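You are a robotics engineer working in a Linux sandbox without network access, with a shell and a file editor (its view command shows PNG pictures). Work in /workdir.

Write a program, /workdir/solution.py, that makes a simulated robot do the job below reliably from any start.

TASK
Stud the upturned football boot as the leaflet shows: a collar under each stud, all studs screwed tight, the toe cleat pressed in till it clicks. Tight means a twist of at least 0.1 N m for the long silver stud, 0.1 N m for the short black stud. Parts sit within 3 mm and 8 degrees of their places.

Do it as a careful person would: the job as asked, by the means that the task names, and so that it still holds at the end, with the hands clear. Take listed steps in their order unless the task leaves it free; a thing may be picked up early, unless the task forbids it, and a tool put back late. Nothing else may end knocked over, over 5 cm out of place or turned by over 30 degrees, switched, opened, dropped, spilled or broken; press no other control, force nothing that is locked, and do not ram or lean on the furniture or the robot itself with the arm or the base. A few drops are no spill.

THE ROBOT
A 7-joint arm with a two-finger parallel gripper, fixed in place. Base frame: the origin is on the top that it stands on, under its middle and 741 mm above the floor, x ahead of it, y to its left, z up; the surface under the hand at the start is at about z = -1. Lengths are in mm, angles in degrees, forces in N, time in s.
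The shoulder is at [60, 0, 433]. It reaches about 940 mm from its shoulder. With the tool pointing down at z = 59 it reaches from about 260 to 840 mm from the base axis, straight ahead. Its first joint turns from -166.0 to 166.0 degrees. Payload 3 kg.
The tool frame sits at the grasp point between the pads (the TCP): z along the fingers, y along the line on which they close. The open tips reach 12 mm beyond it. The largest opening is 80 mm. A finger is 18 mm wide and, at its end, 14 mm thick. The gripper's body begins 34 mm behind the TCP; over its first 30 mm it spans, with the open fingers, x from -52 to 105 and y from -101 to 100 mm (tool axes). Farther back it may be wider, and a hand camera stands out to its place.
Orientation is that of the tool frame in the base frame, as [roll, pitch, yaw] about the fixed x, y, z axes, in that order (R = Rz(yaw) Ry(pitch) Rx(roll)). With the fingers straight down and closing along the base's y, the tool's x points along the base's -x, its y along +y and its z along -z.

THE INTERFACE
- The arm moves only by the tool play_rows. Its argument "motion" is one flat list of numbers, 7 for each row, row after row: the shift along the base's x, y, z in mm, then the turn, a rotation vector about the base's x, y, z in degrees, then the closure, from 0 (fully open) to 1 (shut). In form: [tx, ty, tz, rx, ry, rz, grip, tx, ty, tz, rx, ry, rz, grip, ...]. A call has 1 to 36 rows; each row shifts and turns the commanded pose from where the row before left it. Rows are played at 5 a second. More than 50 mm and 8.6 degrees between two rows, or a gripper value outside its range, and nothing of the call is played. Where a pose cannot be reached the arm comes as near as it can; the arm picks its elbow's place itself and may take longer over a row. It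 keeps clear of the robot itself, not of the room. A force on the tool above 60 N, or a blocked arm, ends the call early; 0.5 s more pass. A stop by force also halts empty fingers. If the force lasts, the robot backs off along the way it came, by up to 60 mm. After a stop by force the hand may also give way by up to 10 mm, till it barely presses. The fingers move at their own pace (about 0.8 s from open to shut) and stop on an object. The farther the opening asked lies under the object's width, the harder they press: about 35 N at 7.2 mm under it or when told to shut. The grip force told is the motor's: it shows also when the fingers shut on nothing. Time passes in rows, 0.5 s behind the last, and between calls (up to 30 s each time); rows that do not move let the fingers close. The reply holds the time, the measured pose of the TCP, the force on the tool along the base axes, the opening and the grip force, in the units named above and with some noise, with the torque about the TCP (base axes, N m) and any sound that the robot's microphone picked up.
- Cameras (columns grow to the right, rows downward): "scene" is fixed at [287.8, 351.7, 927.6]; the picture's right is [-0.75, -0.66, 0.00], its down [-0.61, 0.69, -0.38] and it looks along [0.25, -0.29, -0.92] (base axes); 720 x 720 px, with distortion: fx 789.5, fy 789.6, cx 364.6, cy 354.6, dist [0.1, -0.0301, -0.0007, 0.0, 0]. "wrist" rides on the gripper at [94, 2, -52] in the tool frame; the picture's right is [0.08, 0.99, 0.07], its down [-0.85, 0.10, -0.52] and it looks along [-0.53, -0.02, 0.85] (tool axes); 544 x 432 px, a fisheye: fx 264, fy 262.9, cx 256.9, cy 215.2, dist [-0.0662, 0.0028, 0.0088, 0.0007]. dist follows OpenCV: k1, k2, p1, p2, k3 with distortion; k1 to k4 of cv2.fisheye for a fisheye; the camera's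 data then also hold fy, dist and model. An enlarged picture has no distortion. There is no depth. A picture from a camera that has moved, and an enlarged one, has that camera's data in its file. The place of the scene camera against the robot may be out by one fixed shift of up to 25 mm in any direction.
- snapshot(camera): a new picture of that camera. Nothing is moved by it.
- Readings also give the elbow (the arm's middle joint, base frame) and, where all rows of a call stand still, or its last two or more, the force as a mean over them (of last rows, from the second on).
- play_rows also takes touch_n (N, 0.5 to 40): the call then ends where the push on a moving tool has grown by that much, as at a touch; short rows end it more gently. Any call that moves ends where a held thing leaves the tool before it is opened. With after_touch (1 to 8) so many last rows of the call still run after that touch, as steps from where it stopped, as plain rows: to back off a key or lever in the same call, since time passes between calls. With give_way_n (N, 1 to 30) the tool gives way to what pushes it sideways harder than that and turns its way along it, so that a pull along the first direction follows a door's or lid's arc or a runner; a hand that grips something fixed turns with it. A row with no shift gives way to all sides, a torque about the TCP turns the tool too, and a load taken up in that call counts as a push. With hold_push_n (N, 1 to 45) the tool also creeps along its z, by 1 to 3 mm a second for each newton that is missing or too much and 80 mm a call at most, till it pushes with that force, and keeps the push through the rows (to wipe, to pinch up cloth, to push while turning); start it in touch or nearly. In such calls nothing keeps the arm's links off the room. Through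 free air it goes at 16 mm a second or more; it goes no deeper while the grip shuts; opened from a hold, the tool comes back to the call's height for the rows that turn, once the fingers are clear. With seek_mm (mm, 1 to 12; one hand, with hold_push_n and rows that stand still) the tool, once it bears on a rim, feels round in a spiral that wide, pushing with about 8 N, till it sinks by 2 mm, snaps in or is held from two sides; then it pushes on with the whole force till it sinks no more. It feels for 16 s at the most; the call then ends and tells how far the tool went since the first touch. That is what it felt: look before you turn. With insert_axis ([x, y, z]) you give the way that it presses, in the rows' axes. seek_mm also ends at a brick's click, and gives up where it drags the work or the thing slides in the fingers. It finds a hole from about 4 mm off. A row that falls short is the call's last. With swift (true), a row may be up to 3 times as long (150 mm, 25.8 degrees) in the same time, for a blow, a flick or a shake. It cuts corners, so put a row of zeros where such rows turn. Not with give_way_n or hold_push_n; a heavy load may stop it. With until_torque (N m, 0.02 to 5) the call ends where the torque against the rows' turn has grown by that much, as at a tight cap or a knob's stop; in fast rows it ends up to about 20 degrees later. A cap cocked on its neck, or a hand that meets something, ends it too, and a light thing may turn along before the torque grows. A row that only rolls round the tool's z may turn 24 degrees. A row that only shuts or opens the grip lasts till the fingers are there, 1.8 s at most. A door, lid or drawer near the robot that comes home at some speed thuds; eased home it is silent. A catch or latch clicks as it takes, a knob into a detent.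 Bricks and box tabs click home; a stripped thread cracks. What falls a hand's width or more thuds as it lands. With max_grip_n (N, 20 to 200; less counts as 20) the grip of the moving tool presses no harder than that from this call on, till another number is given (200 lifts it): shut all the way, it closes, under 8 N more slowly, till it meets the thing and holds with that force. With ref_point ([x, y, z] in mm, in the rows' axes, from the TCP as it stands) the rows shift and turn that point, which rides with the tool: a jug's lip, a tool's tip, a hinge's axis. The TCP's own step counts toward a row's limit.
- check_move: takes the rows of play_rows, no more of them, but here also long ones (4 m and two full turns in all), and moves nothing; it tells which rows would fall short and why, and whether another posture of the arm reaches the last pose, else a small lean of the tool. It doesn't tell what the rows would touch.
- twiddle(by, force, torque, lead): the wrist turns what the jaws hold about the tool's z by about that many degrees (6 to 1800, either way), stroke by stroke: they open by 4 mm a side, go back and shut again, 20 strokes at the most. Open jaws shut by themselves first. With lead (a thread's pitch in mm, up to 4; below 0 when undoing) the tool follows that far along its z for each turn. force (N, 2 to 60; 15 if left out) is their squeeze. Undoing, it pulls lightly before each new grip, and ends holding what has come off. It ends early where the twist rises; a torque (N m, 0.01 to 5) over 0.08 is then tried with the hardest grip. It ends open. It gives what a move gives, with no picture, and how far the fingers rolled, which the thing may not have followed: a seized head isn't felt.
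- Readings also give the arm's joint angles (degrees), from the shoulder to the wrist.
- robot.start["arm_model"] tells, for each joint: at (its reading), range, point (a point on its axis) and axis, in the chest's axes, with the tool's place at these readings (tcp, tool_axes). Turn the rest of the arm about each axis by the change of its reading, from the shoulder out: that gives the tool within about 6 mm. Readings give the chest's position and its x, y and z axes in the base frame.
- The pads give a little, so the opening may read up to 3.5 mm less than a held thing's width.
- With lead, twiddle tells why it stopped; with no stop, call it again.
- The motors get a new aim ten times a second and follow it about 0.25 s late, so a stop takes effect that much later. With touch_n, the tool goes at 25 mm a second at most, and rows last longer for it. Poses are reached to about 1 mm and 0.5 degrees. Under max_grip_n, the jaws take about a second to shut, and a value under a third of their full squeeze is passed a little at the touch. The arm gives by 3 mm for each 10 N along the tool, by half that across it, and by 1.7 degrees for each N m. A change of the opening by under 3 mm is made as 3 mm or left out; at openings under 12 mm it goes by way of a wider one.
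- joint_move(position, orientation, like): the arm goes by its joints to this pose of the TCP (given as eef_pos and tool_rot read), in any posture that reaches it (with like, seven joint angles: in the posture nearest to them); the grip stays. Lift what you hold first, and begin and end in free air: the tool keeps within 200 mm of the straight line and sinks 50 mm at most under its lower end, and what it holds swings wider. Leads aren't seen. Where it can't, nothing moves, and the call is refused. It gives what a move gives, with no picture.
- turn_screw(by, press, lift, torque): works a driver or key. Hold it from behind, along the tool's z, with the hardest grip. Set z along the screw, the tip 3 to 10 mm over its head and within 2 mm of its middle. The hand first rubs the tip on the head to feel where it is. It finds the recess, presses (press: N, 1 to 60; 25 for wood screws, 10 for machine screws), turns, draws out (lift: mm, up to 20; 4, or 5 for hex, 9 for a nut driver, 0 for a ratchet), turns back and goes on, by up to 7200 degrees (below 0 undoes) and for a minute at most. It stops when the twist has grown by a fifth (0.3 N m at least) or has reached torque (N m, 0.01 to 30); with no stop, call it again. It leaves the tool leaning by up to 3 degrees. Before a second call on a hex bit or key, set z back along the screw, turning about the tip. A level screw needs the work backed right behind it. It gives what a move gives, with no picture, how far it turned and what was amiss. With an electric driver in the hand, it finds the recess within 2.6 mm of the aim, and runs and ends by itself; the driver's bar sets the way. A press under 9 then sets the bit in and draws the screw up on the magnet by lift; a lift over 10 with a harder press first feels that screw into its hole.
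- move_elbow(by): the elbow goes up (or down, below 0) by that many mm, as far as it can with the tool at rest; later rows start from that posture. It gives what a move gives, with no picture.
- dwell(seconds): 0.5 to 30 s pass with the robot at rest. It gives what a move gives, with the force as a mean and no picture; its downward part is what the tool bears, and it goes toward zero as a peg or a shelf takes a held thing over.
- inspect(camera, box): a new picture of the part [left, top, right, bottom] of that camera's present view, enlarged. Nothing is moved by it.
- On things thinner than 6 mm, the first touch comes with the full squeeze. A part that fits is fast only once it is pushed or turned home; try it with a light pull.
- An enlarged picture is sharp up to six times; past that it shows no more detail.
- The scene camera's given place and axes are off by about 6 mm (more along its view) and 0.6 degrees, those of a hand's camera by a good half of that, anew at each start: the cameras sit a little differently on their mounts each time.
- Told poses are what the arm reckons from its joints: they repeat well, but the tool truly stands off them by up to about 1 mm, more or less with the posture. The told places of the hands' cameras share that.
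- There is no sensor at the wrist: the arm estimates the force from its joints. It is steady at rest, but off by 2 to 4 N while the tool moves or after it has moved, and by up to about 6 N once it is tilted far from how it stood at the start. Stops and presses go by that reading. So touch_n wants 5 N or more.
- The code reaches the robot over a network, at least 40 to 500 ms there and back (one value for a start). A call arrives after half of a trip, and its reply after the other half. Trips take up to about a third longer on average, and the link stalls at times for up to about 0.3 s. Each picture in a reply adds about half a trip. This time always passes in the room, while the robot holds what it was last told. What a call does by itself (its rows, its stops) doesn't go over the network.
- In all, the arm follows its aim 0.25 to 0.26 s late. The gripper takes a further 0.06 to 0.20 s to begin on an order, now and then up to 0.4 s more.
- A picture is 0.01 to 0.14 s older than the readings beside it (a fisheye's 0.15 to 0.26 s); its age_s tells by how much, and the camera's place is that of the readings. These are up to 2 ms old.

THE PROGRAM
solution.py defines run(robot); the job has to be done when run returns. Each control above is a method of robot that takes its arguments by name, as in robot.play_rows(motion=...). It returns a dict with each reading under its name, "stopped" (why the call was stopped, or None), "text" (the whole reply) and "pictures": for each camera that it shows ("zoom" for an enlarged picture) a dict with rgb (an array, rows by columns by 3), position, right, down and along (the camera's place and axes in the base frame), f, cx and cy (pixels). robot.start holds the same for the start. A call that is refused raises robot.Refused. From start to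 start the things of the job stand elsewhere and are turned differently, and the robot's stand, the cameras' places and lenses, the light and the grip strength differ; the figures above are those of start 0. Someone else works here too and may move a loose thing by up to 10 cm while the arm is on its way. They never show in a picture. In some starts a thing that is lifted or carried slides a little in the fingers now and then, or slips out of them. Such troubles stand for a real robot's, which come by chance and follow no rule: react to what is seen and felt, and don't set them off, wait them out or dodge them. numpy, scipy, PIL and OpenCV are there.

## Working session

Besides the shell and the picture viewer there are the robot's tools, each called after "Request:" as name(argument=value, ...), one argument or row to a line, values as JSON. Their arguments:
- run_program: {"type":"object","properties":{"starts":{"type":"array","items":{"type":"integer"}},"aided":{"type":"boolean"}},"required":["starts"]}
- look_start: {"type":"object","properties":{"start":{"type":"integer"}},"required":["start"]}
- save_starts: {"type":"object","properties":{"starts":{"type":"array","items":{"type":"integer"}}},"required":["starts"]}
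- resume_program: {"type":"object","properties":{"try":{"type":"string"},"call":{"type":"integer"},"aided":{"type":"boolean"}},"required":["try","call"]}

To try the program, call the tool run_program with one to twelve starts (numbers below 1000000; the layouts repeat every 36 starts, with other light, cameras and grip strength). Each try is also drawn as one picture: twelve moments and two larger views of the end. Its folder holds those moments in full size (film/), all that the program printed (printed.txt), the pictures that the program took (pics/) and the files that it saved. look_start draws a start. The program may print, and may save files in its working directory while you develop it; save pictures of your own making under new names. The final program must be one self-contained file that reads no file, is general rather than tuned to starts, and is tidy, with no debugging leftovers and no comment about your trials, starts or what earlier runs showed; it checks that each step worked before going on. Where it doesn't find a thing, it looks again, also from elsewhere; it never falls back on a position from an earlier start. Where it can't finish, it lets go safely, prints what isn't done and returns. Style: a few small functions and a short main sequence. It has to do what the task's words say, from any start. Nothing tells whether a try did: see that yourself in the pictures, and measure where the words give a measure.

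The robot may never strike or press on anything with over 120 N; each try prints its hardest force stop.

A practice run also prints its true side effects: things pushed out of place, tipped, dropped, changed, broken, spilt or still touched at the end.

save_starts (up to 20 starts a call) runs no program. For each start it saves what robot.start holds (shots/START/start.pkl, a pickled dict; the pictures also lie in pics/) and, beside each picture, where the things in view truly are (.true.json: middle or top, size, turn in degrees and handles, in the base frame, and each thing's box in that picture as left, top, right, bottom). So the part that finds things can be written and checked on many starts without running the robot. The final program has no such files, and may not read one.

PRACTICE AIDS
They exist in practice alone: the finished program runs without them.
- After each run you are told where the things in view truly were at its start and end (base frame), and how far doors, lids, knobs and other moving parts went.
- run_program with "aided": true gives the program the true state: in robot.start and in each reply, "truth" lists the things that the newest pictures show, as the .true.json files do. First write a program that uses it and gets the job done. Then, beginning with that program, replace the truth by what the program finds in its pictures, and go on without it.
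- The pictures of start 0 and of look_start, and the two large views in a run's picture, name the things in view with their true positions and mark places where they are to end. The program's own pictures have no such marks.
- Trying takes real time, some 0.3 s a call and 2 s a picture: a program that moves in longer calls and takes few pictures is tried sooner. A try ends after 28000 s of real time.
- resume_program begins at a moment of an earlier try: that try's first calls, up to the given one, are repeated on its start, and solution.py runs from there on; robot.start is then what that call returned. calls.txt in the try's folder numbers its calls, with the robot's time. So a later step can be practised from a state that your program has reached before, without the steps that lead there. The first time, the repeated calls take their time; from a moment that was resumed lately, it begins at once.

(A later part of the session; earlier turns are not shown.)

View /workdir/runs/040_start200/film.png

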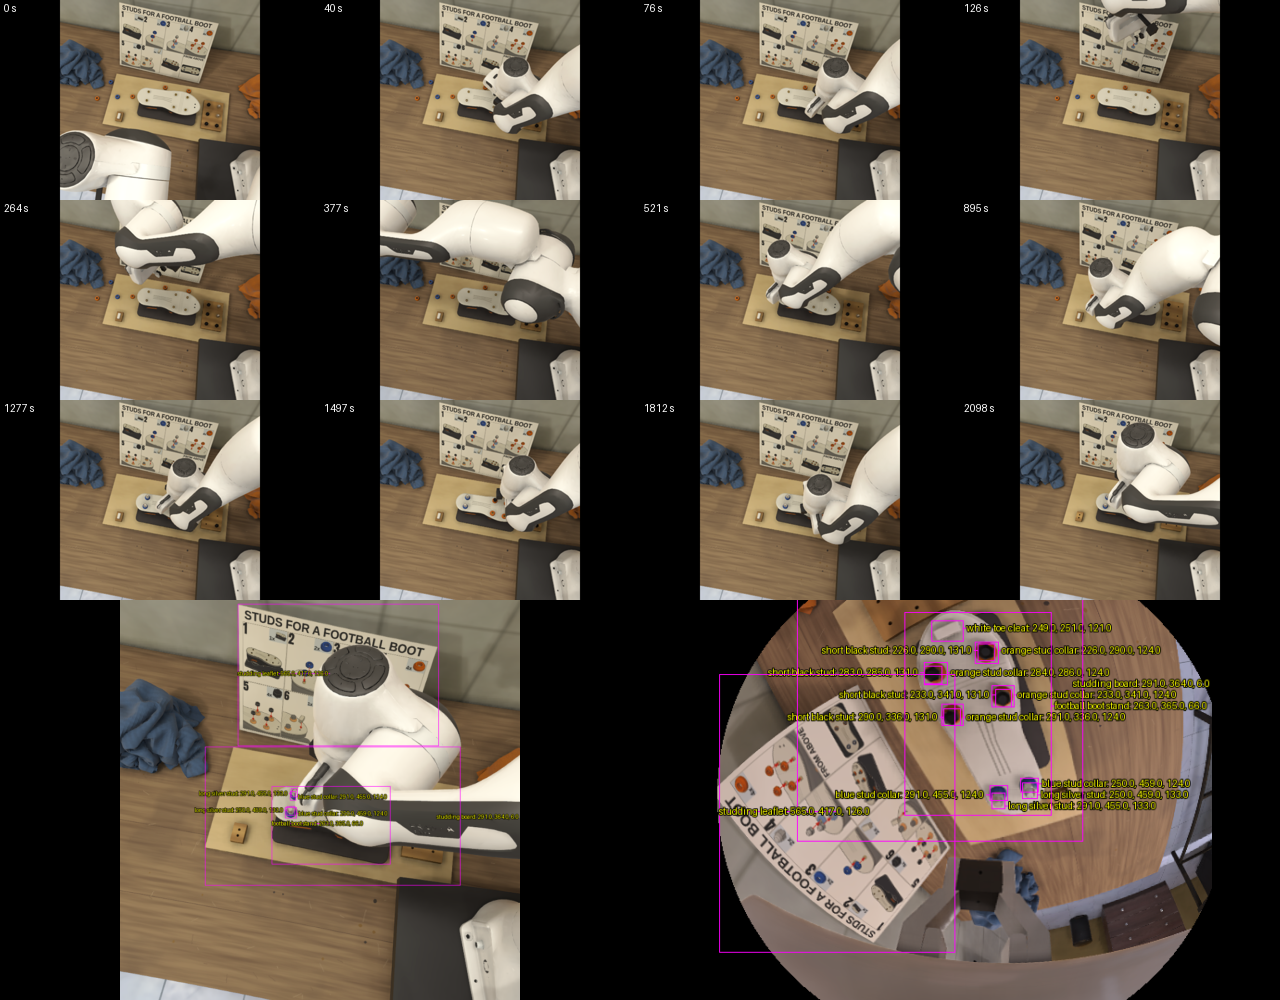

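Request:
run_program(
  starts=[212,213,214,215,216,217,218,219,220,221,222,223],
)

```text
start 212: the program ran to its end; ended at 1844 s after 536 calls; force stops 0; side effects: none; picture: runs/041_start212/film.png
truly, at the start (base frame, mm): blue stud collar middle [319.0, 700.0, 16.0], turned 178.0 degrees; blue stud collar middle [476.0, 705.0, 16.0], turned -173.0 degrees; orange stud collar middle [461.0, 629.0, 16.0], turned 9.0 degrees; orange stud collar middle [379.0, 682.0, 16.0], turned -122.0 degrees; orange stud collar middle [477.0, 576.0, 16.0], turned 137.0 degrees; orange stud collar middle [429.0, 347.0, 16.0], turned 150.0 degrees; long silver stud middle [264.0, 195.0, 32.0], turned -158.0 degrees; long silver stud middle [367.0, 234.0, 32.0], turned -64.0 degrees; short black stud middle [318.0, 239.0, 30.0], turned 66.0 degrees; short black stud middle [269.0, 244.0, 30.0], turned -135.0 degrees; short black stud middle [313.0, 191.0, 30.0], turned 143.0 degrees; short black stud middle [362.0, 185.0, 30.0], turned -109.0 degrees; white toe cleat middle [268.0, 669.0, 28.0], turned 85.0 degrees; orange buffing cloth middle [420.0, -2.0, 14.0], its own corners [[371.0, 23.0, 0.0], [304.0, -24.0, 11.0], [524.0, 20.0, 0.0], [488.0, 93.0, 0.0]], 30% lying open; studding leaflet middle [610.0, 357.0, 132.0], turned -96.0 degrees
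truly, at the end (base frame, mm): blue stud collar middle [328.0, 538.0, 136.0], turned 178.0 degrees; blue stud collar middle [286.0, 542.0, 136.0], turned -147.0 degrees; orange stud collar middle [257.0, 367.0, 136.0], turned 17.0 degrees; orange stud collar middle [316.0, 361.0, 136.0], turned -121.0 degrees; orange stud collar middle [265.0, 421.0, 136.0], turned 130.0 degrees; orange stud collar middle [325.0, 414.0, 136.0], turned 151.0 degrees; long silver stud middle [328.0, 538.0, 145.0], turned -166.0 degrees; long silver stud middle [286.0, 543.0, 145.0], turned -64.0 degrees; short black stud middle [265.0, 420.0, 143.0], turned 70.0 degrees; short black stud middle [256.0, 367.0, 143.0], turned -134.0 degrees; short black stud middle [316.0, 361.0, 143.0], turned 102.0 degrees; short black stud middle [324.0, 414.0, 143.0], turned -109.0 degrees; white toe cleat middle [279.0, 326.0, 133.0], turned 84.0 degrees; football boot stand middle [297.0, 445.0, 75.0], turned -96.0 degrees; studding board middle [337.0, 437.0, 13.0], turned -96.0 degrees; studding leaflet middle [610.0, 357.0, 132.0], turned -96.0 degrees

start 213: the program ran to its end; ended at 1824 s after 584 calls; force stops 0; side effects: none; picture: runs/041_start213/film.png
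truly, at the start (base frame, mm): blue stud collar middle [284.0, 283.0, 12.0], turned -163.0 degrees; blue stud collar middle [259.0, 388.0, 12.0], turned 108.0 degrees; orange stud collar middle [616.0, 426.0, 12.0], turned 175.0 degrees; orange stud collar middle [413.0, 392.0, 12.0], turned -21.0 degrees; orange stud collar middle [160.0, 267.0, -1.0], turned 54.0 degrees; orange stud collar middle [298.0, 408.0, 12.0], turned 70.0 degrees; long silver stud middle [730.0, 358.0, 27.0], turned -116.0 degrees; long silver stud middle [737.0, 260.0, 27.0], turned 3.0 degrees; short black stud middle [734.0, 310.0, 25.0], turned -54.0 degrees; short black stud middle [783.0, 313.0, 25.0], turned -61.0 degrees; short black stud middle [797.0, 284.0, 30.0], turned 49.0 degrees; short black stud middle [780.0, 362.0, 25.0], turned -79.0 degrees; white toe cleat middle [316.0, 191.0, 24.0], turned 6.0 degrees; football boot stand middle [529.0, 294.0, 71.0], turned 4.0 degrees; studding board middle [535.0, 296.0, 9.0], turned 4.0 degrees; studding leaflet middle [560.0, 573.0, 127.0], turned 6.0 degrees
truly, at the end (base frame, mm): blue stud collar middle [432.0, 309.0, 132.0], turned -161.0 degrees; blue stud collar middle [435.0, 266.0, 132.0], turned 110.0 degrees; orange stud collar middle [559.0, 267.0, 132.0], turned 167.0 degrees; orange stud collar middle [609.0, 327.0, 132.0], turned -20.0 degrees; orange stud collar middle [555.0, 327.0, 132.0], turned 39.0 degrees; orange stud collar middle [613.0, 267.0, 132.0], turned 71.0 degrees; long silver stud middle [435.0, 266.0, 141.0], turned -118.0 degrees; long silver stud middle [432.0, 309.0, 141.0], turned -15.0 degrees; short black stud middle [555.0, 326.0, 139.0], turned -70.0 degrees; short black stud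 middle [609.0, 327.0, 139.0], turned -82.0 degrees; short black stud middle [613.0, 267.0, 139.0], turned 79.0 degrees; short black stud middle [559.0, 267.0, 139.0], turned -95.0 degrees; white toe cleat middle [650.0, 297.0, 129.0], turned 4.0 degrees; football boot stand middle [530.0, 294.0, 71.0], turned 4.0 degrees; studding board middle [535.0, 296.0, 9.0], turned 4.0 degrees; studding leaflet middle [560.0, 573.0, 127.0], turned 6.0 degrees

start 214: the program ran to its end; ended at 4202 s after 1827 calls; force stops 0; side effects: none; picture: runs/041_start214/film.png
truly, at the start (base frame, mm): blue stud collar middle [749.0, 209.0, 7.0], turned 88.0 degrees; orange stud collar middle [718.0, 111.0, 7.0], turned -121.0 degrees; orange stud collar middle [757.0, 240.0, 7.0], turned -31.0 degrees; orange stud collar middle [729.0, 276.0, 7.0], turned 101.0 degrees; orange stud collar middle [627.0, 4.0, -4.0], turned 91.0 degrees; long silver stud middle [349.0, 17.0, 21.0], turned -135.0 degrees; long silver stud middle [383.0, 44.0, 21.0], turned -142.0 degrees; short black stud middle [410.0, 10.0, 19.0], turned 15.0 degrees; short black stud middle [438.0, -24.0, 19.0], turned 62.0 degrees; short black stud middle [376.0, -17.0, 19.0], turned 35.0 degrees; short black stud middle [403.0, -52.0, 19.0], turned -38.0 degrees; white toe cleat middle [655.0, 306.0, 17.0], turned 38.0 degrees; football boot stand middle [549.0, 119.0, 59.0], turned -142.0 degrees; studding board middle [549.0, 119.0, 4.0], turned -142.0 degrees
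truly, at the end (base frame, mm): blue stud collar middle [583.0, 212.0, 113.0], turned -120.0 degrees; blue stud collar middle [606.0, 183.0, 113.0], turned 84.0 degrees; orange stud collar middle [526.0, 107.0, 113.0], turned -141.0 degrees; orange stud collar middle [492.0, 149.0, 113.0], turned -51.0 degrees; orange stud collar middle [487.0, 79.0, 113.0], turned 84.0 degrees; orange stud collar middle [454.0, 120.0, 113.0], turned 91.0 degrees; long silver stud middle [583.0, 212.0, 121.0], turned -149.0 degrees; long silver stud middle [607.0, 183.0, 121.0], turned -159.0 degrees; short black stud middle [454.0, 121.0, 120.0], turned -20.0 degrees; short black stud middle [487.0, 79.0, 120.0], turned 32.0 degrees; short black stud middle [492.0, 148.0, 120.0], turned 5.0 degrees; short black stud middle [526.0, 107.0, 120.0], turned -67.0 degrees; white toe cleat middle [442.0, 81.0, 111.0], turned 39.0 degrees; football boot stand middle [528.0, 144.0, 59.0], turned -141.0 degrees; studding board middle [540.0, 129.0, 4.0], turned -142.0 degrees; studding leaflet middle [716.0, -93.0, 124.0], turned -142.0 degrees

start 215: the program ran to its end; ended at 1956 s after 590 calls; force stops 0; side effects: none; picture: runs/041_start215/film.png
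truly, at the start (base frame, mm): blue stud collar middle [730.0, -359.0, 12.0], turned -66.0 degrees; blue stud collar middle [510.0, -422.0, 12.0], turned -148.0 degrees; orange stud collar middle [584.0, -427.0, 12.0], turned -1.0 degrees; orange stud collar middle [725.0, -403.0, 12.0], turned -101.0 degrees; orange stud collar middle [744.0, -286.0, 12.0], turned 2.0 degrees; orange stud collar middle [700.0, -336.0, 12.0], turned 132.0 degrees; long silver stud middle [302.0, -248.0, 26.0], turned -103.0 degrees; long silver stud middle [300.0, -294.0, 26.0], turned 175.0 degrees; short black stud middle [256.0, -246.0, 24.0], turned -31.0 degrees; short black stud middle [299.0, -340.0, 24.0], turned 161.0 degrees; short black stud middle [254.0, -292.0, 24.0], turned -153.0 degrees; short black stud middle [253.0, -338.0, 24.0], turned -62.0 degrees; white toe cleat middle [700.0, -224.0, 23.0], turned -5.0 degrees; football boot stand middle [486.0, -301.0, 67.0], turned 178.0 degrees; studding board middle [486.0, -301.0, 9.0], turned 178.0 degrees; studding leaflet middle [458.0, -579.0, 129.0], turned 178.0 degrees
truly, at the end (base frame, mm): blue stud collar middle [574.0, -297.0, 124.0], turned -67.0 degrees; blue stud collar middle [576.0, -256.0, 124.0], turned -140.0 degrees; orange stud collar middle [409.0, -241.0, 124.0], turned 36.0 degrees; orange stud collar middle [459.0, -246.0, 124.0], turned -141.0 degrees; orange stud collar middle [408.0, -297.0, 124.0], turned 8.0 degrees; orange stud collar middle [457.0, -302.0, 124.0], turned 111.0 degrees; long silver stud middle [574.0, -297.0, 133.0], turned 174.0 degrees; long silver stud middle [576.0, -256.0, 133.0], turned 96.0 degrees; short black stud middle [407.0, -297.0, 131.0], turned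 -109.0 degrees; short black stud middle [409.0, -241.0, 131.0], turned 78.0 degrees; short black stud middle [458.0, -302.0, 131.0], turned 121.0 degrees; short black stud middle [459.0, -245.0, 131.0], turned -145.0 degrees; white toe cleat middle [372.0, -265.0, 122.0], turned -2.0 degrees; football boot stand middle [485.0, -273.0, 67.0], turned 178.0 degrees; studding board middle [486.0, -301.0, 9.0], turned 178.0 degrees; studding leaflet middle [458.0, -579.0, 129.0], turned 178.0 degrees

start 216: the program ran to its end; ended at 1705 s after 559 calls; force stops 0; side effects: none; picture: runs/041_start216/film.png
truly, at the start (base frame, mm): blue stud collar middle [757.0, 194.0, 14.0], turned 177.0 degrees; blue stud collar middle [691.0, 240.0, 14.0], turned 78.0 degrees; orange stud collar middle [676.0, 78.0, 3.0], turned 18.0 degrees; orange stud collar middle [710.0, 191.0, 14.0], turned -79.0 degrees; orange stud collar middle [740.0, 348.0, 3.0], turned -144.0 degrees; orange stud collar middle [633.0, 64.0, 14.0], turned -32.0 degrees; long silver stud middle [356.0, -55.0, 28.0], turned -57.0 degrees; long silver stud middle [388.0, -85.0, 28.0], turned -166.0 degrees; short black stud middle [386.0, -24.0, 26.0], turned -116.0 degrees; short black stud middle [417.0, -53.0, 26.0], turned -133.0 degrees; short black stud middle [325.0, -25.0, 26.0], turned 106.0 degrees; short black stud middle [355.0, 6.0, 26.0], turned 47.0 degrees; white toe cleat middle [583.0, 299.0, 24.0], turned 47.0 degrees; football boot stand middle [505.0, 102.0, 66.0], turned -133.0 degrees; studding board middle [505.0, 102.0, 11.0], turned -133.0 degrees
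truly, at the end (base frame, mm): blue stud collar middle [528.0, 195.0, 119.0], turned -175.0 degrees; blue stud collar middle [556.0, 168.0, 119.0], turned 85.0 degrees; orange stud collar middle [415.0, 87.0, 119.0], turned 22.0 degrees; orange stud collar middle [487.0, 84.0, 119.0], turned -68.0 degrees; orange stud collar middle [449.0, 120.0, 119.0], turned -144.0 degrees; orange stud collar middle [453.0, 51.0, 119.0], turned -33.0 degrees; long silver stud middle [528.0, 194.0, 127.0], turned -19.0 degrees; long silver stud middle [556.0, 169.0, 127.0], turned -88.0 degrees; short black stud middle [453.0, 51.0, 125.0], turned -73.0 degrees; short black stud middle [487.0, 84.0, 125.0], turned -68.0 degrees; short black stud middle [415.0, 87.0, 125.0], turned 163.0 degrees; short black stud middle [449.0, 120.0, 125.0], turned 92.0 degrees; white toe cleat middle [409.0, 46.0, 116.0], turned 47.0 degrees; football boot stand middle [484.0, 120.0, 66.0], turned -133.0 degrees; studding board middle [505.0, 102.0, 11.0], turned -134.0 degrees; studding leaflet middle [691.0, -96.0, 132.0], turned -133.0 degrees

start 217: the program ran to its end; ended at 2479 s after 927 calls; force stops 0; side effects: none; picture: runs/041_start217/film.png
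truly, at the start (base frame, mm): blue stud collar middle [292.0, 339.0, 15.0], turned -162.0 degrees; blue stud collar middle [317.0, 222.0, 15.0], turned 19.0 degrees; orange stud collar middle [359.0, 323.0, 15.0], turned 56.0 degrees; orange stud collar middle [288.0, 288.0, 15.0], turned -8.0 degrees; orange stud collar middle [207.0, 221.0, 2.0], turned -148.0 degrees; long silver stud middle [792.0, 292.0, 30.0], turned 121.0 degrees; long silver stud middle [787.0, 341.0, 30.0], turned 4.0 degrees; short black stud middle [744.0, 287.0, 28.0], turned 118.0 degrees; short black stud middle [749.0, 239.0, 28.0], turned 179.0 degrees; short black stud middle [738.0, 335.0, 28.0], turned -139.0 degrees; short black stud middle [798.0, 244.0, 28.0], turned -95.0 degrees; white toe cleat middle [337.0, 153.0, 26.0], turned -174.0 degrees; football boot stand middle [546.0, 266.0, 73.0], turned 6.0 degrees; studding board middle [549.0, 266.0, 11.0], turned 6.0 degrees
truly, at the end (base frame, mm): blue stud collar middle [452.0, 247.0, 133.0], turned -168.0 degrees; blue stud collar middle [457.0, 205.0, 133.0], turned 20.0 degrees; orange stud collar middle [626.0, 276.0, 133.0], turned 58.0 degrees; orange stud collar middle [573.0, 272.0, 133.0], turned -6.0 degrees; orange stud collar middle [580.0, 213.0, 133.0], turned -146.0 degrees; orange stud collar middle [633.0, 217.0, 133.0], turned -143.0 degrees; long silver stud middle [457.0, 205.0, 142.0], turned 86.0 degrees; long silver stud middle [452.0, 247.0, 142.0], turned -30.0 degrees; short black stud middle [626.0, 275.0, 140.0], turned 91.0 degrees; short black stud middle [573.0, 272.0, 140.0], turned 147.0 degrees; short black stud middle [633.0, 216.0, 140.0], turned -169.0 degrees; short black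 stud middle [580.0, 213.0, 140.0], turned -116.0 degrees; white toe cleat middle [517.0, 216.0, 143.0], turned 22.0 degrees; football boot stand middle [549.0, 238.0, 73.0], turned 7.0 degrees; studding board middle [549.0, 266.0, 11.0], turned 6.0 degrees; studding leaflet middle [539.0, 529.0, 130.0], turned 7.0 degrees
Not fitted: 1 x cleat (the cleat does not go in).

start 218: the program ran to its end; ended at 1928 s after 567 calls; force stops 0; side effects: none; picture: runs/041_start218/film.png
truly, at the start (base frame, mm): blue stud collar middle [773.0, 175.0, 11.0], turned -95.0 degrees; blue stud collar middle [752.0, 247.0, 11.0], turned -114.0 degrees; orange stud collar middle [695.0, 114.0, 11.0], turned 53.0 degrees; orange stud collar middle [623.0, 265.0, 11.0], turned 124.0 degrees; orange stud collar middle [766.0, 343.0, -1.0], turned -37.0 degrees; orange stud collar middle [714.0, 179.0, 11.0], turned -156.0 degrees; long silver stud middle [349.0, 5.0, 26.0], turned 152.0 degrees; long silver stud middle [382.0, -96.0, 26.0], turned -34.0 degrees; short black stud middle [382.0, -29.0, 24.0], turned -159.0 degrees; short black stud middle [416.0, -63.0, 24.0], turned -43.0 degrees; short black stud middle [348.0, -62.0, 24.0], turned -108.0 degrees; short black stud middle [315.0, -28.0, 24.0], turned -25.0 degrees; white toe cleat middle [613.0, 318.0, 23.0], turned 47.0 degrees; football boot stand middle [519.0, 104.0, 68.0], turned -136.0 degrees; studding leaflet middle [693.0, -115.0, 128.0], turned -137.0 degrees; studding board middle [519.0, 104.0, 8.0], turned -136.0 degrees
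truly, at the end (base frame, mm): blue stud collar middle [572.0, 182.0, 127.0], turned -70.0 degrees; blue stud collar middle [601.0, 153.0, 127.0], turned -116.0 degrees; orange stud collar middle [483.0, 29.0, 127.0], turned 52.0 degrees; orange stud collar middle [521.0, 63.0, 127.0], turned 126.0 degrees; orange stud collar middle [442.0, 70.0, 127.0], turned -70.0 degrees; orange stud collar middle [481.0, 104.0, 127.0], turned -146.0 degrees; long silver stud middle [601.0, 153.0, 135.0], turned 169.0 degrees; long silver stud middle [572.0, 182.0, 135.0], turned 8.0 degrees; short black stud middle [481.0, 104.0, 133.0], turned -112.0 degrees; short black stud middle [482.0, 29.0, 133.0], turned 6.0 degrees; short black stud middle [521.0, 63.0, 133.0], turned -67.0 degrees; short black stud middle [442.0, 71.0, 133.0], turned 23.0 degrees; white toe cleat middle [434.0, 26.0, 124.0], turned 44.0 degrees; football boot stand middle [520.0, 103.0, 68.0], turned -136.0 degrees; studding board middle [519.0, 104.0, 8.0], turned -136.0 degrees; studding leaflet middle [693.0, -115.0, 128.0], turned -137.0 degrees

start 219: the program ran to its end; ended at 1966 s after 633 calls; force stops 0; side effects: none; picture: runs/041_start219/film.png
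truly, at the start (base frame, mm): blue stud collar middle [443.0, 340.0, 7.0], turned -114.0 degrees; blue stud collar middle [296.0, 252.0, 7.0], turned -51.0 degrees; orange stud collar middle [324.0, 366.0, 7.0], turned 130.0 degrees; orange stud collar middle [263.0, 342.0, -5.0], turned 106.0 degrees; orange stud collar middle [595.0, 352.0, 7.0], turned 8.0 degrees; orange stud collar middle [303.0, 401.0, -5.0], turned 64.0 degrees; long silver stud middle [774.0, 241.0, 21.0], turned -131.0 degrees; long silver stud middle [730.0, 288.0, 21.0], turned 90.0 degrees; short black stud middle [729.0, 243.0, 19.0], turned 115.0 degrees; short black stud middle [727.0, 198.0, 19.0], turned -6.0 degrees; short black stud middle [772.0, 196.0, 19.0], turned 131.0 degrees; short black stud middle [775.0, 286.0, 19.0], turned -2.0 degrees; white toe cleat middle [340.0, 174.0, 18.0], turned 176.0 degrees
truly, at the end (base frame, mm): blue stud collar middle [459.0, 205.0, 116.0], turned -114.0 degrees; blue stud collar middle [461.0, 244.0, 116.0], turned -49.0 degrees; orange stud collar middle [623.0, 245.0, 116.0], turned 121.0 degrees; orange stud collar middle [621.0, 190.0, 116.0], turned 108.0 degrees; orange stud collar middle [574.0, 249.0, 116.0], turned 7.0 degrees; orange stud collar middle [573.0, 194.0, 116.0], turned 110.0 degrees; long silver stud middle [459.0, 205.0, 125.0], turned 99.0 degrees; long silver stud middle [460.0, 244.0, 125.0], turned -28.0 degrees; short black stud middle [572.0, 194.0, 123.0], turned -7.0 degrees; short black stud middle [574.0, 249.0, 123.0], turned -141.0 degrees; short black stud middle [623.0, 245.0, 123.0], turned -1.0 degrees; short black stud middle [621.0, 190.0, 123.0], turned -130.0 degrees; white toe cleat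 middle [657.0, 214.0, 114.0], turned 177.0 degrees; football boot stand middle [548.0, 222.0, 61.0], turned -2.0 degrees; studding board middle [548.0, 247.0, 4.0], turned -2.0 degrees; studding leaflet middle [510.0, 521.0, 124.0], turned 2.0 degrees

start 220: the program ran to its end; ended at 1994 s after 665 calls; force stops 0; side effects: none; picture: runs/041_start220/film.png
truly, at the start (base frame, mm): blue stud collar middle [440.0, 622.0, 9.0], turned 145.0 degrees; blue stud collar middle [423.0, 336.0, 9.0], turned 79.0 degrees; orange stud collar middle [455.0, 453.0, 9.0], turned -89.0 degrees; orange stud collar middle [395.0, 637.0, 9.0], turned -95.0 degrees; orange stud collar middle [350.0, 689.0, -3.0], turned 42.0 degrees; orange stud collar middle [357.0, 547.0, 9.0], turned 58.0 degrees; long silver stud middle [317.0, 187.0, 23.0], turned -142.0 degrees; long silver stud middle [271.0, 193.0, 23.0], turned -24.0 degrees; short black stud middle [356.0, 136.0, 21.0], turned 24.0 degrees; short black stud middle [362.0, 182.0, 21.0], turned -71.0 degrees; short black stud middle [266.0, 147.0, 21.0], turned 36.0 degrees; short black stud middle [311.0, 142.0, 21.0], turned -101.0 degrees; white toe cleat middle [280.0, 585.0, 20.0], turned 83.0 degrees; football boot stand middle [339.0, 369.0, 64.0], turned -97.0 degrees; studding leaflet middle [604.0, 360.0, 126.0], turned -102.0 degrees; studding board middle [339.0, 369.0, 6.0], turned -97.0 degrees
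truly, at the end (base frame, mm): blue stud collar middle [342.0, 456.0, 120.0], turned 143.0 degrees; blue stud collar middle [303.0, 461.0, 120.0], turned 121.0 degrees; orange stud collar middle [328.0, 292.0, 120.0], turned -102.0 degrees; orange stud collar middle [274.0, 299.0, 120.0], turned -96.0 degrees; orange stud collar middle [282.0, 348.0, 120.0], turned 41.0 degrees; orange stud collar middle [337.0, 341.0, 120.0], turned 51.0 degrees; long silver stud middle [303.0, 461.0, 128.0], turned 2.0 degrees; long silver stud middle [342.0, 456.0, 128.0], turned 132.0 degrees; short black stud middle [328.0, 292.0, 126.0], turned 137.0 degrees; short black stud middle [273.0, 299.0, 126.0], turned 114.0 degrees; short black stud middle [282.0, 348.0, 126.0], turned -178.0 degrees; short black stud middle [337.0, 341.0, 126.0], turned 47.0 degrees; white toe cleat middle [294.0, 261.0, 117.0], turned 83.0 degrees; football boot stand middle [312.0, 370.0, 64.0], turned -97.0 degrees; studding board middle [339.0, 369.0, 6.0], turned -97.0 degrees; studding leaflet middle [604.0, 360.0, 126.0], turned -102.0 degrees

start 221: the program ran to its end; ended at 1928 s after 598 calls; force stops 0; side effects: none; picture: runs/041_start221/film.png
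truly, at the start (base frame, mm): blue stud collar middle [254.0, 249.0, 7.0], turned 38.0 degrees; blue stud collar middle [277.0, 197.0, 7.0], turned 155.0 degrees; orange stud collar middle [234.0, 286.0, 7.0], turned 63.0 degrees; orange stud collar middle [372.0, 291.0, 7.0], turned 84.0 degrees; orange stud collar middle [230.0, 197.0, 7.0], turned -157.0 degrees; orange stud collar middle [425.0, 340.0, -5.0], turned 126.0 degrees; long silver stud middle [726.0, 219.0, 22.0], turned -105.0 degrees; long silver stud middle [719.0, 125.0, 22.0], turned -169.0 degrees; short black stud middle [675.0, 175.0, 20.0], turned -140.0 degrees; short black stud middle [672.0, 128.0, 20.0], turned -90.0 degrees; short black stud middle [678.0, 222.0, 20.0], turned 151.0 degrees; short black stud middle [723.0, 172.0, 20.0], turned 106.0 degrees; white toe cleat middle [263.0, 116.0, 19.0], turned 180.0 degrees; studding leaflet middle [508.0, 465.0, 124.0], turned -4.0 degrees; football boot stand middle [485.0, 188.0, 64.0], turned -4.0 degrees; studding board middle [485.0, 188.0, 4.0], turned -4.0 degrees
truly, at the end (base frame, mm): blue stud collar middle [395.0, 208.0, 123.0], turned 86.0 degrees; blue stud collar middle [395.0, 249.0, 123.0], turned 158.0 degrees; orange stud collar middle [515.0, 258.0, 123.0], turned 67.0 degrees; orange stud collar middle [515.0, 201.0, 123.0], turned 111.0 degrees; orange stud collar middle [566.0, 256.0, 123.0], turned 161.0 degrees; orange stud collar middle [566.0, 198.0, 123.0], turned 129.0 degrees; long silver stud middle [395.0, 249.0, 132.0], turned -105.0 degrees; long silver stud middle [395.0, 208.0, 132.0], turned -160.0 degrees; short black stud middle [515.0, 258.0, 129.0], turned -129.0 degrees; short black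 stud middle [566.0, 255.0, 129.0], turned -94.0 degrees; short black stud middle [566.0, 197.0, 129.0], turned 150.0 degrees; short black stud middle [515.0, 200.0, 129.0], turned 98.0 degrees; white toe cleat middle [603.0, 223.0, 120.0], turned -179.0 degrees; football boot stand middle [488.0, 228.0, 64.0], turned 0.0 degrees; studding board middle [485.0, 188.0, 4.0], turned -4.0 degrees; studding leaflet middle [508.0, 465.0, 124.0], turned -4.0 degrees

start 222: the program ran to its end; ended at 2077 s after 624 calls; force stops 0; side effects: none; picture: runs/041_start222/film.png
truly, at the start (base frame, mm): blue stud collar middle [276.0, 389.0, 14.0], turned 6.0 degrees; blue stud collar middle [241.0, 238.0, 14.0], turned -3.0 degrees; orange stud collar middle [495.0, 402.0, 14.0], turned -160.0 degrees; orange stud collar middle [254.0, 323.0, 14.0], turned -69.0 degrees; orange stud collar middle [420.0, 396.0, 14.0], turned 129.0 degrees; orange stud collar middle [318.0, 278.0, 14.0], turned -168.0 degrees; long silver stud middle [759.0, 259.0, 30.0], turned -16.0 degrees; long silver stud middle [752.0, 357.0, 30.0], turned -139.0 degrees; short black stud middle [707.0, 304.0, 27.0], turned -38.0 degrees; short black stud middle [704.0, 353.0, 27.0], turned -85.0 degrees; short black stud middle [755.0, 308.0, 27.0], turned 174.0 degrees; short black stud middle [710.0, 256.0, 27.0], turned -104.0 degrees; white toe cleat middle [295.0, 185.0, 26.0], turned -176.0 degrees; football boot stand middle [509.0, 290.0, 73.0], turned 4.0 degrees; studding board middle [511.0, 290.0, 11.0], turned 4.0 degrees
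truly, at the end (base frame, mm): blue stud collar middle [438.0, 236.0, 133.0], turned 4.0 degrees; blue stud collar middle [434.0, 278.0, 133.0], turned 0.0 degrees; orange stud collar middle [561.0, 236.0, 133.0], turned 143.0 degrees; orange stud collar middle [556.0, 295.0, 133.0], turned -110.0 degrees; orange stud collar middle [609.0, 296.0, 133.0], turned 166.0 degrees; orange stud collar middle [614.0, 236.0, 133.0], turned -169.0 degrees; long silver stud middle [437.0, 235.0, 142.0], turned -14.0 degrees; long silver stud middle [434.0, 278.0, 142.0], turned -106.0 degrees; short black stud middle [556.0, 295.0, 140.0], turned -52.0 degrees; short black stud middle [613.0, 236.0, 140.0], turned -80.0 degrees; short black stud middle [560.0, 236.0, 140.0], turned 170.0 degrees; short black stud middle [610.0, 295.0, 140.0], turned -134.0 degrees; white toe cleat middle [650.0, 265.0, 130.0], turned -176.0 degrees; football boot stand middle [531.0, 262.0, 73.0], turned 4.0 degrees; studding board middle [512.0, 290.0, 11.0], turned 4.0 degrees; studding leaflet middle [461.0, 558.0, 130.0], turned 1.0 degrees

start 223: the program ran to its end; ended at 9567 s after 4115 calls; force stops 1, the hardest at 60 N; side effects: none; picture: runs/041_start223/film.png
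truly, at the start (base frame, mm): blue stud collar middle [288.0, 522.0, 12.0], turned -147.0 degrees; blue stud collar middle [407.0, 246.0, 12.0], turned -119.0 degrees; orange stud collar middle [370.0, 391.0, 12.0], turned -8.0 degrees; orange stud collar middle [405.0, 556.0, 12.0], turned 118.0 degrees; orange stud collar middle [237.0, 638.0, -1.0], turned 44.0 degrees; orange stud collar middle [432.0, 446.0, -1.0], turned -112.0 degrees; long silver stud middle [314.0, -20.0, 16.0], turned -82.0 degrees; long silver stud middle [270.0, 63.0, 31.0], turned 119.0 degrees; short black stud middle [311.0, 47.0, 31.0], turned -132.0 degrees; short black stud middle [343.0, 60.0, 31.0], turned -88.0 degrees; short black stud middle [263.0, -12.0, 16.0], turned 135.0 degrees; short black stud middle [335.0, 15.0, 31.0], turned -123.0 degrees; white toe cleat middle [181.0, 500.0, 24.0], turned 90.0 degrees; football boot stand middle [274.0, 282.0, 71.0], turned -89.0 degrees; studding board middle [276.0, 275.0, 9.0], turned -89.0 degrees
truly, at the end (base frame, mm): blue stud collar middle [318.0, 384.0, 133.0], turned -140.0 degrees; blue stud collar middle [274.0, 379.0, 133.0], turned -109.0 degrees; orange stud collar middle [349.0, 208.0, 133.0], turned -37.0 degrees; orange stud collar middle [284.0, 253.0, 133.0], turned 116.0 degrees; orange stud collar middle [344.0, 262.0, 133.0], turned 53.0 degrees; orange stud collar middle [290.0, 200.0, 133.0], turned 98.0 degrees; long silver stud middle [274.0, 378.0, 142.0], turned 40.0 degrees; long silver stud middle [317.0, 384.0, 142.0], turned 51.0 degrees; short black stud middle [349.0, 208.0, 140.0], turned -96.0 degrees; short black stud middle [290.0, 199.0, 140.0], turned 81.0 degrees; short black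 stud middle [285.0, 253.0, 140.0], turned 172.0 degrees; short black stud middle [345.0, 262.0, 140.0], turned 70.0 degrees; white toe cleat middle [322.0, 165.0, 130.0], turned 97.0 degrees; football boot stand middle [310.0, 285.0, 71.0], turned -82.0 degrees; studding board middle [277.0, 275.0, 9.0], turned -89.0 degrees; studding leaflet middle [546.0, 279.0, 127.0], turned -89.0 degrees
```

```bash
cd /workdir; grep -n -v play_rows runs/041_start217/calls.txt | tail -90 | awk '{printf "%s %s; ", $1,$4}'; echo; ls runs/041_start217/pics | tail -130 | grep png | tr '\n' ' '
```

```text
476:476 inspect; 490:490 twiddle; 497:497 twiddle; 504:504 twiddle; 506:506 inspect; 509:509 inspect; 520:520 inspect; 522:522 inspect; 536:536 twiddle; 543:543 twiddle; 550:550 twiddle; 552:552 inspect; 553:553 check_move; 554:554 check_move; 555:555 check_move; 556:556 check_move; 559:559 inspect; 560:560 check_move; 561:561 check_move; 567:567 check_move; 573:573 inspect; 575:575 inspect; 578:578 snapshot; 579:579 inspect; 580:580 check_move; 586:586 inspect; 588:588 inspect; 601:601 snapshot; 602:602 inspect; 603:603 check_move; 609:609 inspect; 611:611 inspect; 625:625 snapshot; 626:626 inspect; 627:627 check_move; 633:633 inspect; 635:635 inspect; 656:656 snapshot; 657:657 inspect; 658:658 check_move; 664:664 inspect; 666:666 inspect; 669:669 snapshot; 670:670 inspect; 671:671 check_move; 677:677 inspect; 679:679 inspect; 700:700 snapshot; 701:701 inspect; 702:702 check_move; 708:708 inspect; 710:710 inspect; 730:730 snapshot; 731:731 inspect; 732:732 check_move; 738:738 inspect; 740:740 inspect; 754:754 snapshot; 755:755 inspect; 756:756 check_move; 762:762 inspect; 764:764 inspect; 779:779 snapshot; 780:780 inspect; 781:781 check_move; 787:787 inspect; 789:789 inspect; 806:806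 snapshot; 807:807 inspect; 808:808 check_move; 814:814 inspect; 816:816 inspect; 836:836 snapshot; 837:837 inspect; 838:838 check_move; 844:844 inspect; 846:846 inspect; 864:864 snapshot; 865:865 inspect; 866:866 check_move; 872:872 inspect; 874:874 inspect; 891:891 snapshot; 892:892 inspect; 893:893 check_move; 899:899 inspect; 901:901 inspect; 917:917 check_move; 918:918 check_move; 919:919 check_move; 
473_zoom.png 505_zoom.png 512_zoom.png 525_zoom.png 527_zoom.png 560_zoom.png 563_zoom.png 574_zoom.png 576_zoom.png 608_zoom.png 615_zoom.png 629_zoom.png 631_zoom.png 634_wrist.png 635_zoom.png 642_zoom.png 644_zoom.png 657_wrist.png 658_zoom.png 665_zoom.png 667_zoom.png 682_wrist.png 683_zoom.png 690_zoom.png 692_zoom.png 713_wrist.png 714_zoom.png 721_zoom.png 723_zoom.png 726_wrist.png 727_zoom.png 734_zoom.png 736_zoom.png 758_wrist.png 759_zoom.png 766_zoom.png 768_zoom.png 788_wrist.png 789_zoom.png 796_zoom.png 798_zoom.png 812_wrist.png 813_zoom.png 820_zoom.png 822_zoom.png 838_wrist.png 839_zoom.png 846_zoom.png 848_zoom.png 865_wrist.png 866_zoom.png 873_zoom.png 875_zoom.png 895_wrist.png 896_zoom.png 903_zoom.png 906_zoom.png 924_wrist.png 925_zoom.png 932_zoom.png 934_zoom.png 951_wrist.png 952_zoom.png 959_zoom.png 961_zoom.png 
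```

View /workdir/runs/041_start217/film.png

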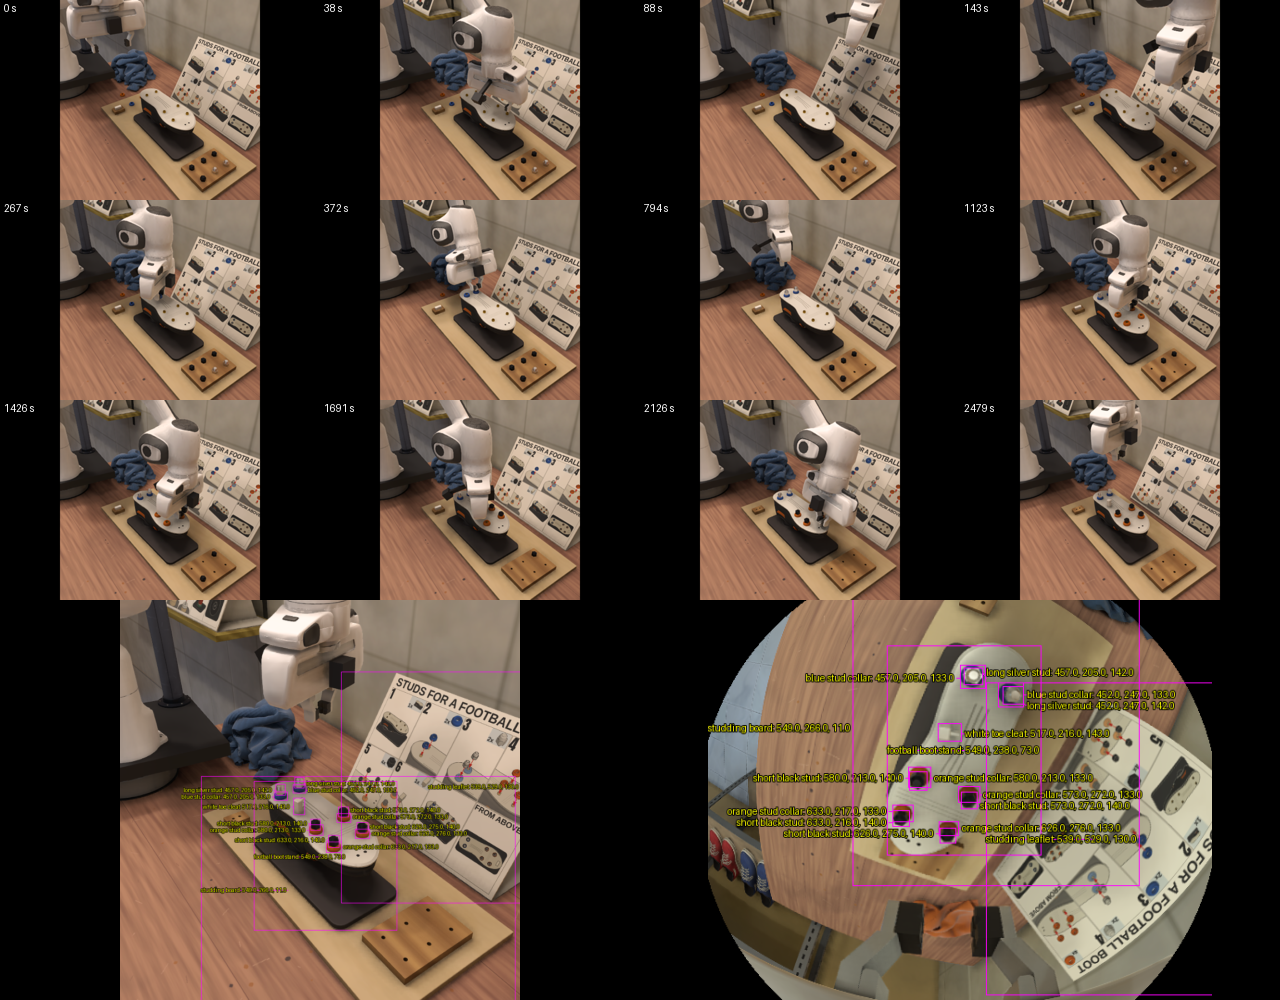

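```bash
cd /workdir; python3 - <<'E'
import cv2,numpy as np
ns=[615,629,631,642,644,665,667,690,692,721,723,734,736,766,768,796,798,820,822,959]
ims=[]
for n in ns:
    im=cv2.resize(cv2.imread(f'runs/041_start217/pics/{n}_zoom.png'),(300,300),interpolation=cv2.INTER_AREA); cv2.putText(im,str(n),(3,18),0,0.6,(0,255,0),2); ims.append(im)
cv2.imwrite('view/c217.png',np.vstack([np.hstack(ims[i:i+5]) for i in range(0,20,5)]))
E
cat runs/041_start217/pics/629_zoom.json | cut -c1-600; sed -n 553,660p runs/041_start217/calls.txt | awk '{printf "%s %s %s; ", $1,$2,substr($4,1,4)}'
```

```text
{"position": [533.4, 145.2, 203.9], "right": [-0.9806, -0.1954, 0.0145], "down": [-0.1631, 0.855, 0.4922], "along": [-0.1085, 0.4803, -0.8703], "f": 828.5, "cx": 297.0, "cy": -163.4, "age_s": 0.204}
553 1919.6 chec; 554 1919.8 chec; 555 1920.0 chec; 556 1920.4 chec; 557 1924.1 play; 558 1926.4 play; 559 1926.7 insp; 560 1927.8 chec; 561 1928.1 chec; 562 1929.2 play; 563 1931.1 play; 564 1932.7 play; 565 1934.2 play; 566 1935.9 play; 567 1936.1 chec; 568 1939.7 play; 569 1941.4 play; 570 1943.4 play; 571 1945.5 play; 572 1946.7 play; 573 1946.9 insp; 574 1950.6 play; 575 1950.9 insp; 576 1955.7 play; 577 1957.0 play; 578 1957.2 snap; 579 1957.7 insp; 580 1958.2 chec; 581 1961.6 play; 582 1963.8 play; 583 1965.7 play; 584 1968.0 play; 585 1969.2 play; 586 1969.4 insp; 587 1973.2 play; 588 1973.5 insp; 589 1974.8 play; 590 1976.2 play; 591 1977.1 play; 592 1978.8 play; 593 1979.8 play; 594 1980.7 play; 595 1982.5 play; 596 1983.5 play; 597 1984.5 play; 598 1986.2 play; 599 1990.5 play; 600 1991.9 play; 601 1992.2 snap; 602 1992.7 insp; 603 1993.2 chec; 604 1996.6 play; 605 1998.8 play; 606 2000.7 play; 607 2002.7 play; 608 2003.8 play; 609 2004.0 insp; 610 2007.8 play; 611 2008.0 insp; 612 2009.6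 play; 613 2010.9 play; 614 2011.9 play; 615 2013.7 play; 616 2014.6 play; 617 2015.6 play; 618 2016.5 play; 619 2018.0 play; 620 2019.0 play; 621 2019.9 play; 622 2021.4 play; 623 2025.7 play; 624 2027.1 play; 625 2027.4 snap; 626 2027.9 insp; 627 2028.4 chec; 628 2032.9 play; 629 2035.0 play; 630 2036.9 play; 631 2039.3 play; 632 2040.4 play; 633 2040.7 insp; 634 2044.4 play; 635 2044.7 insp; 636 2046.0 play; 637 2047.3 play; 638 2048.2 play; 639 2049.2 play; 640 2050.8 play; 641 2051.8 play; 642 2052.7 play; 643 2053.6 play; 644 2054.5 play; 645 2055.4 play; 646 2056.4 play; 647 2058.1 play; 648 2059.0 play; 649 2059.9 play; 650 2060.8 play; 651 2061.8 play; 652 2063.5 play; 653 2065.1 play; 654 2069.5 play; 655 2070.9 play; 656 2071.2 snap; 657 2071.6 insp; 658 2072.1 chec; 659 2076.4 play; 660 2078.5 play; 
```

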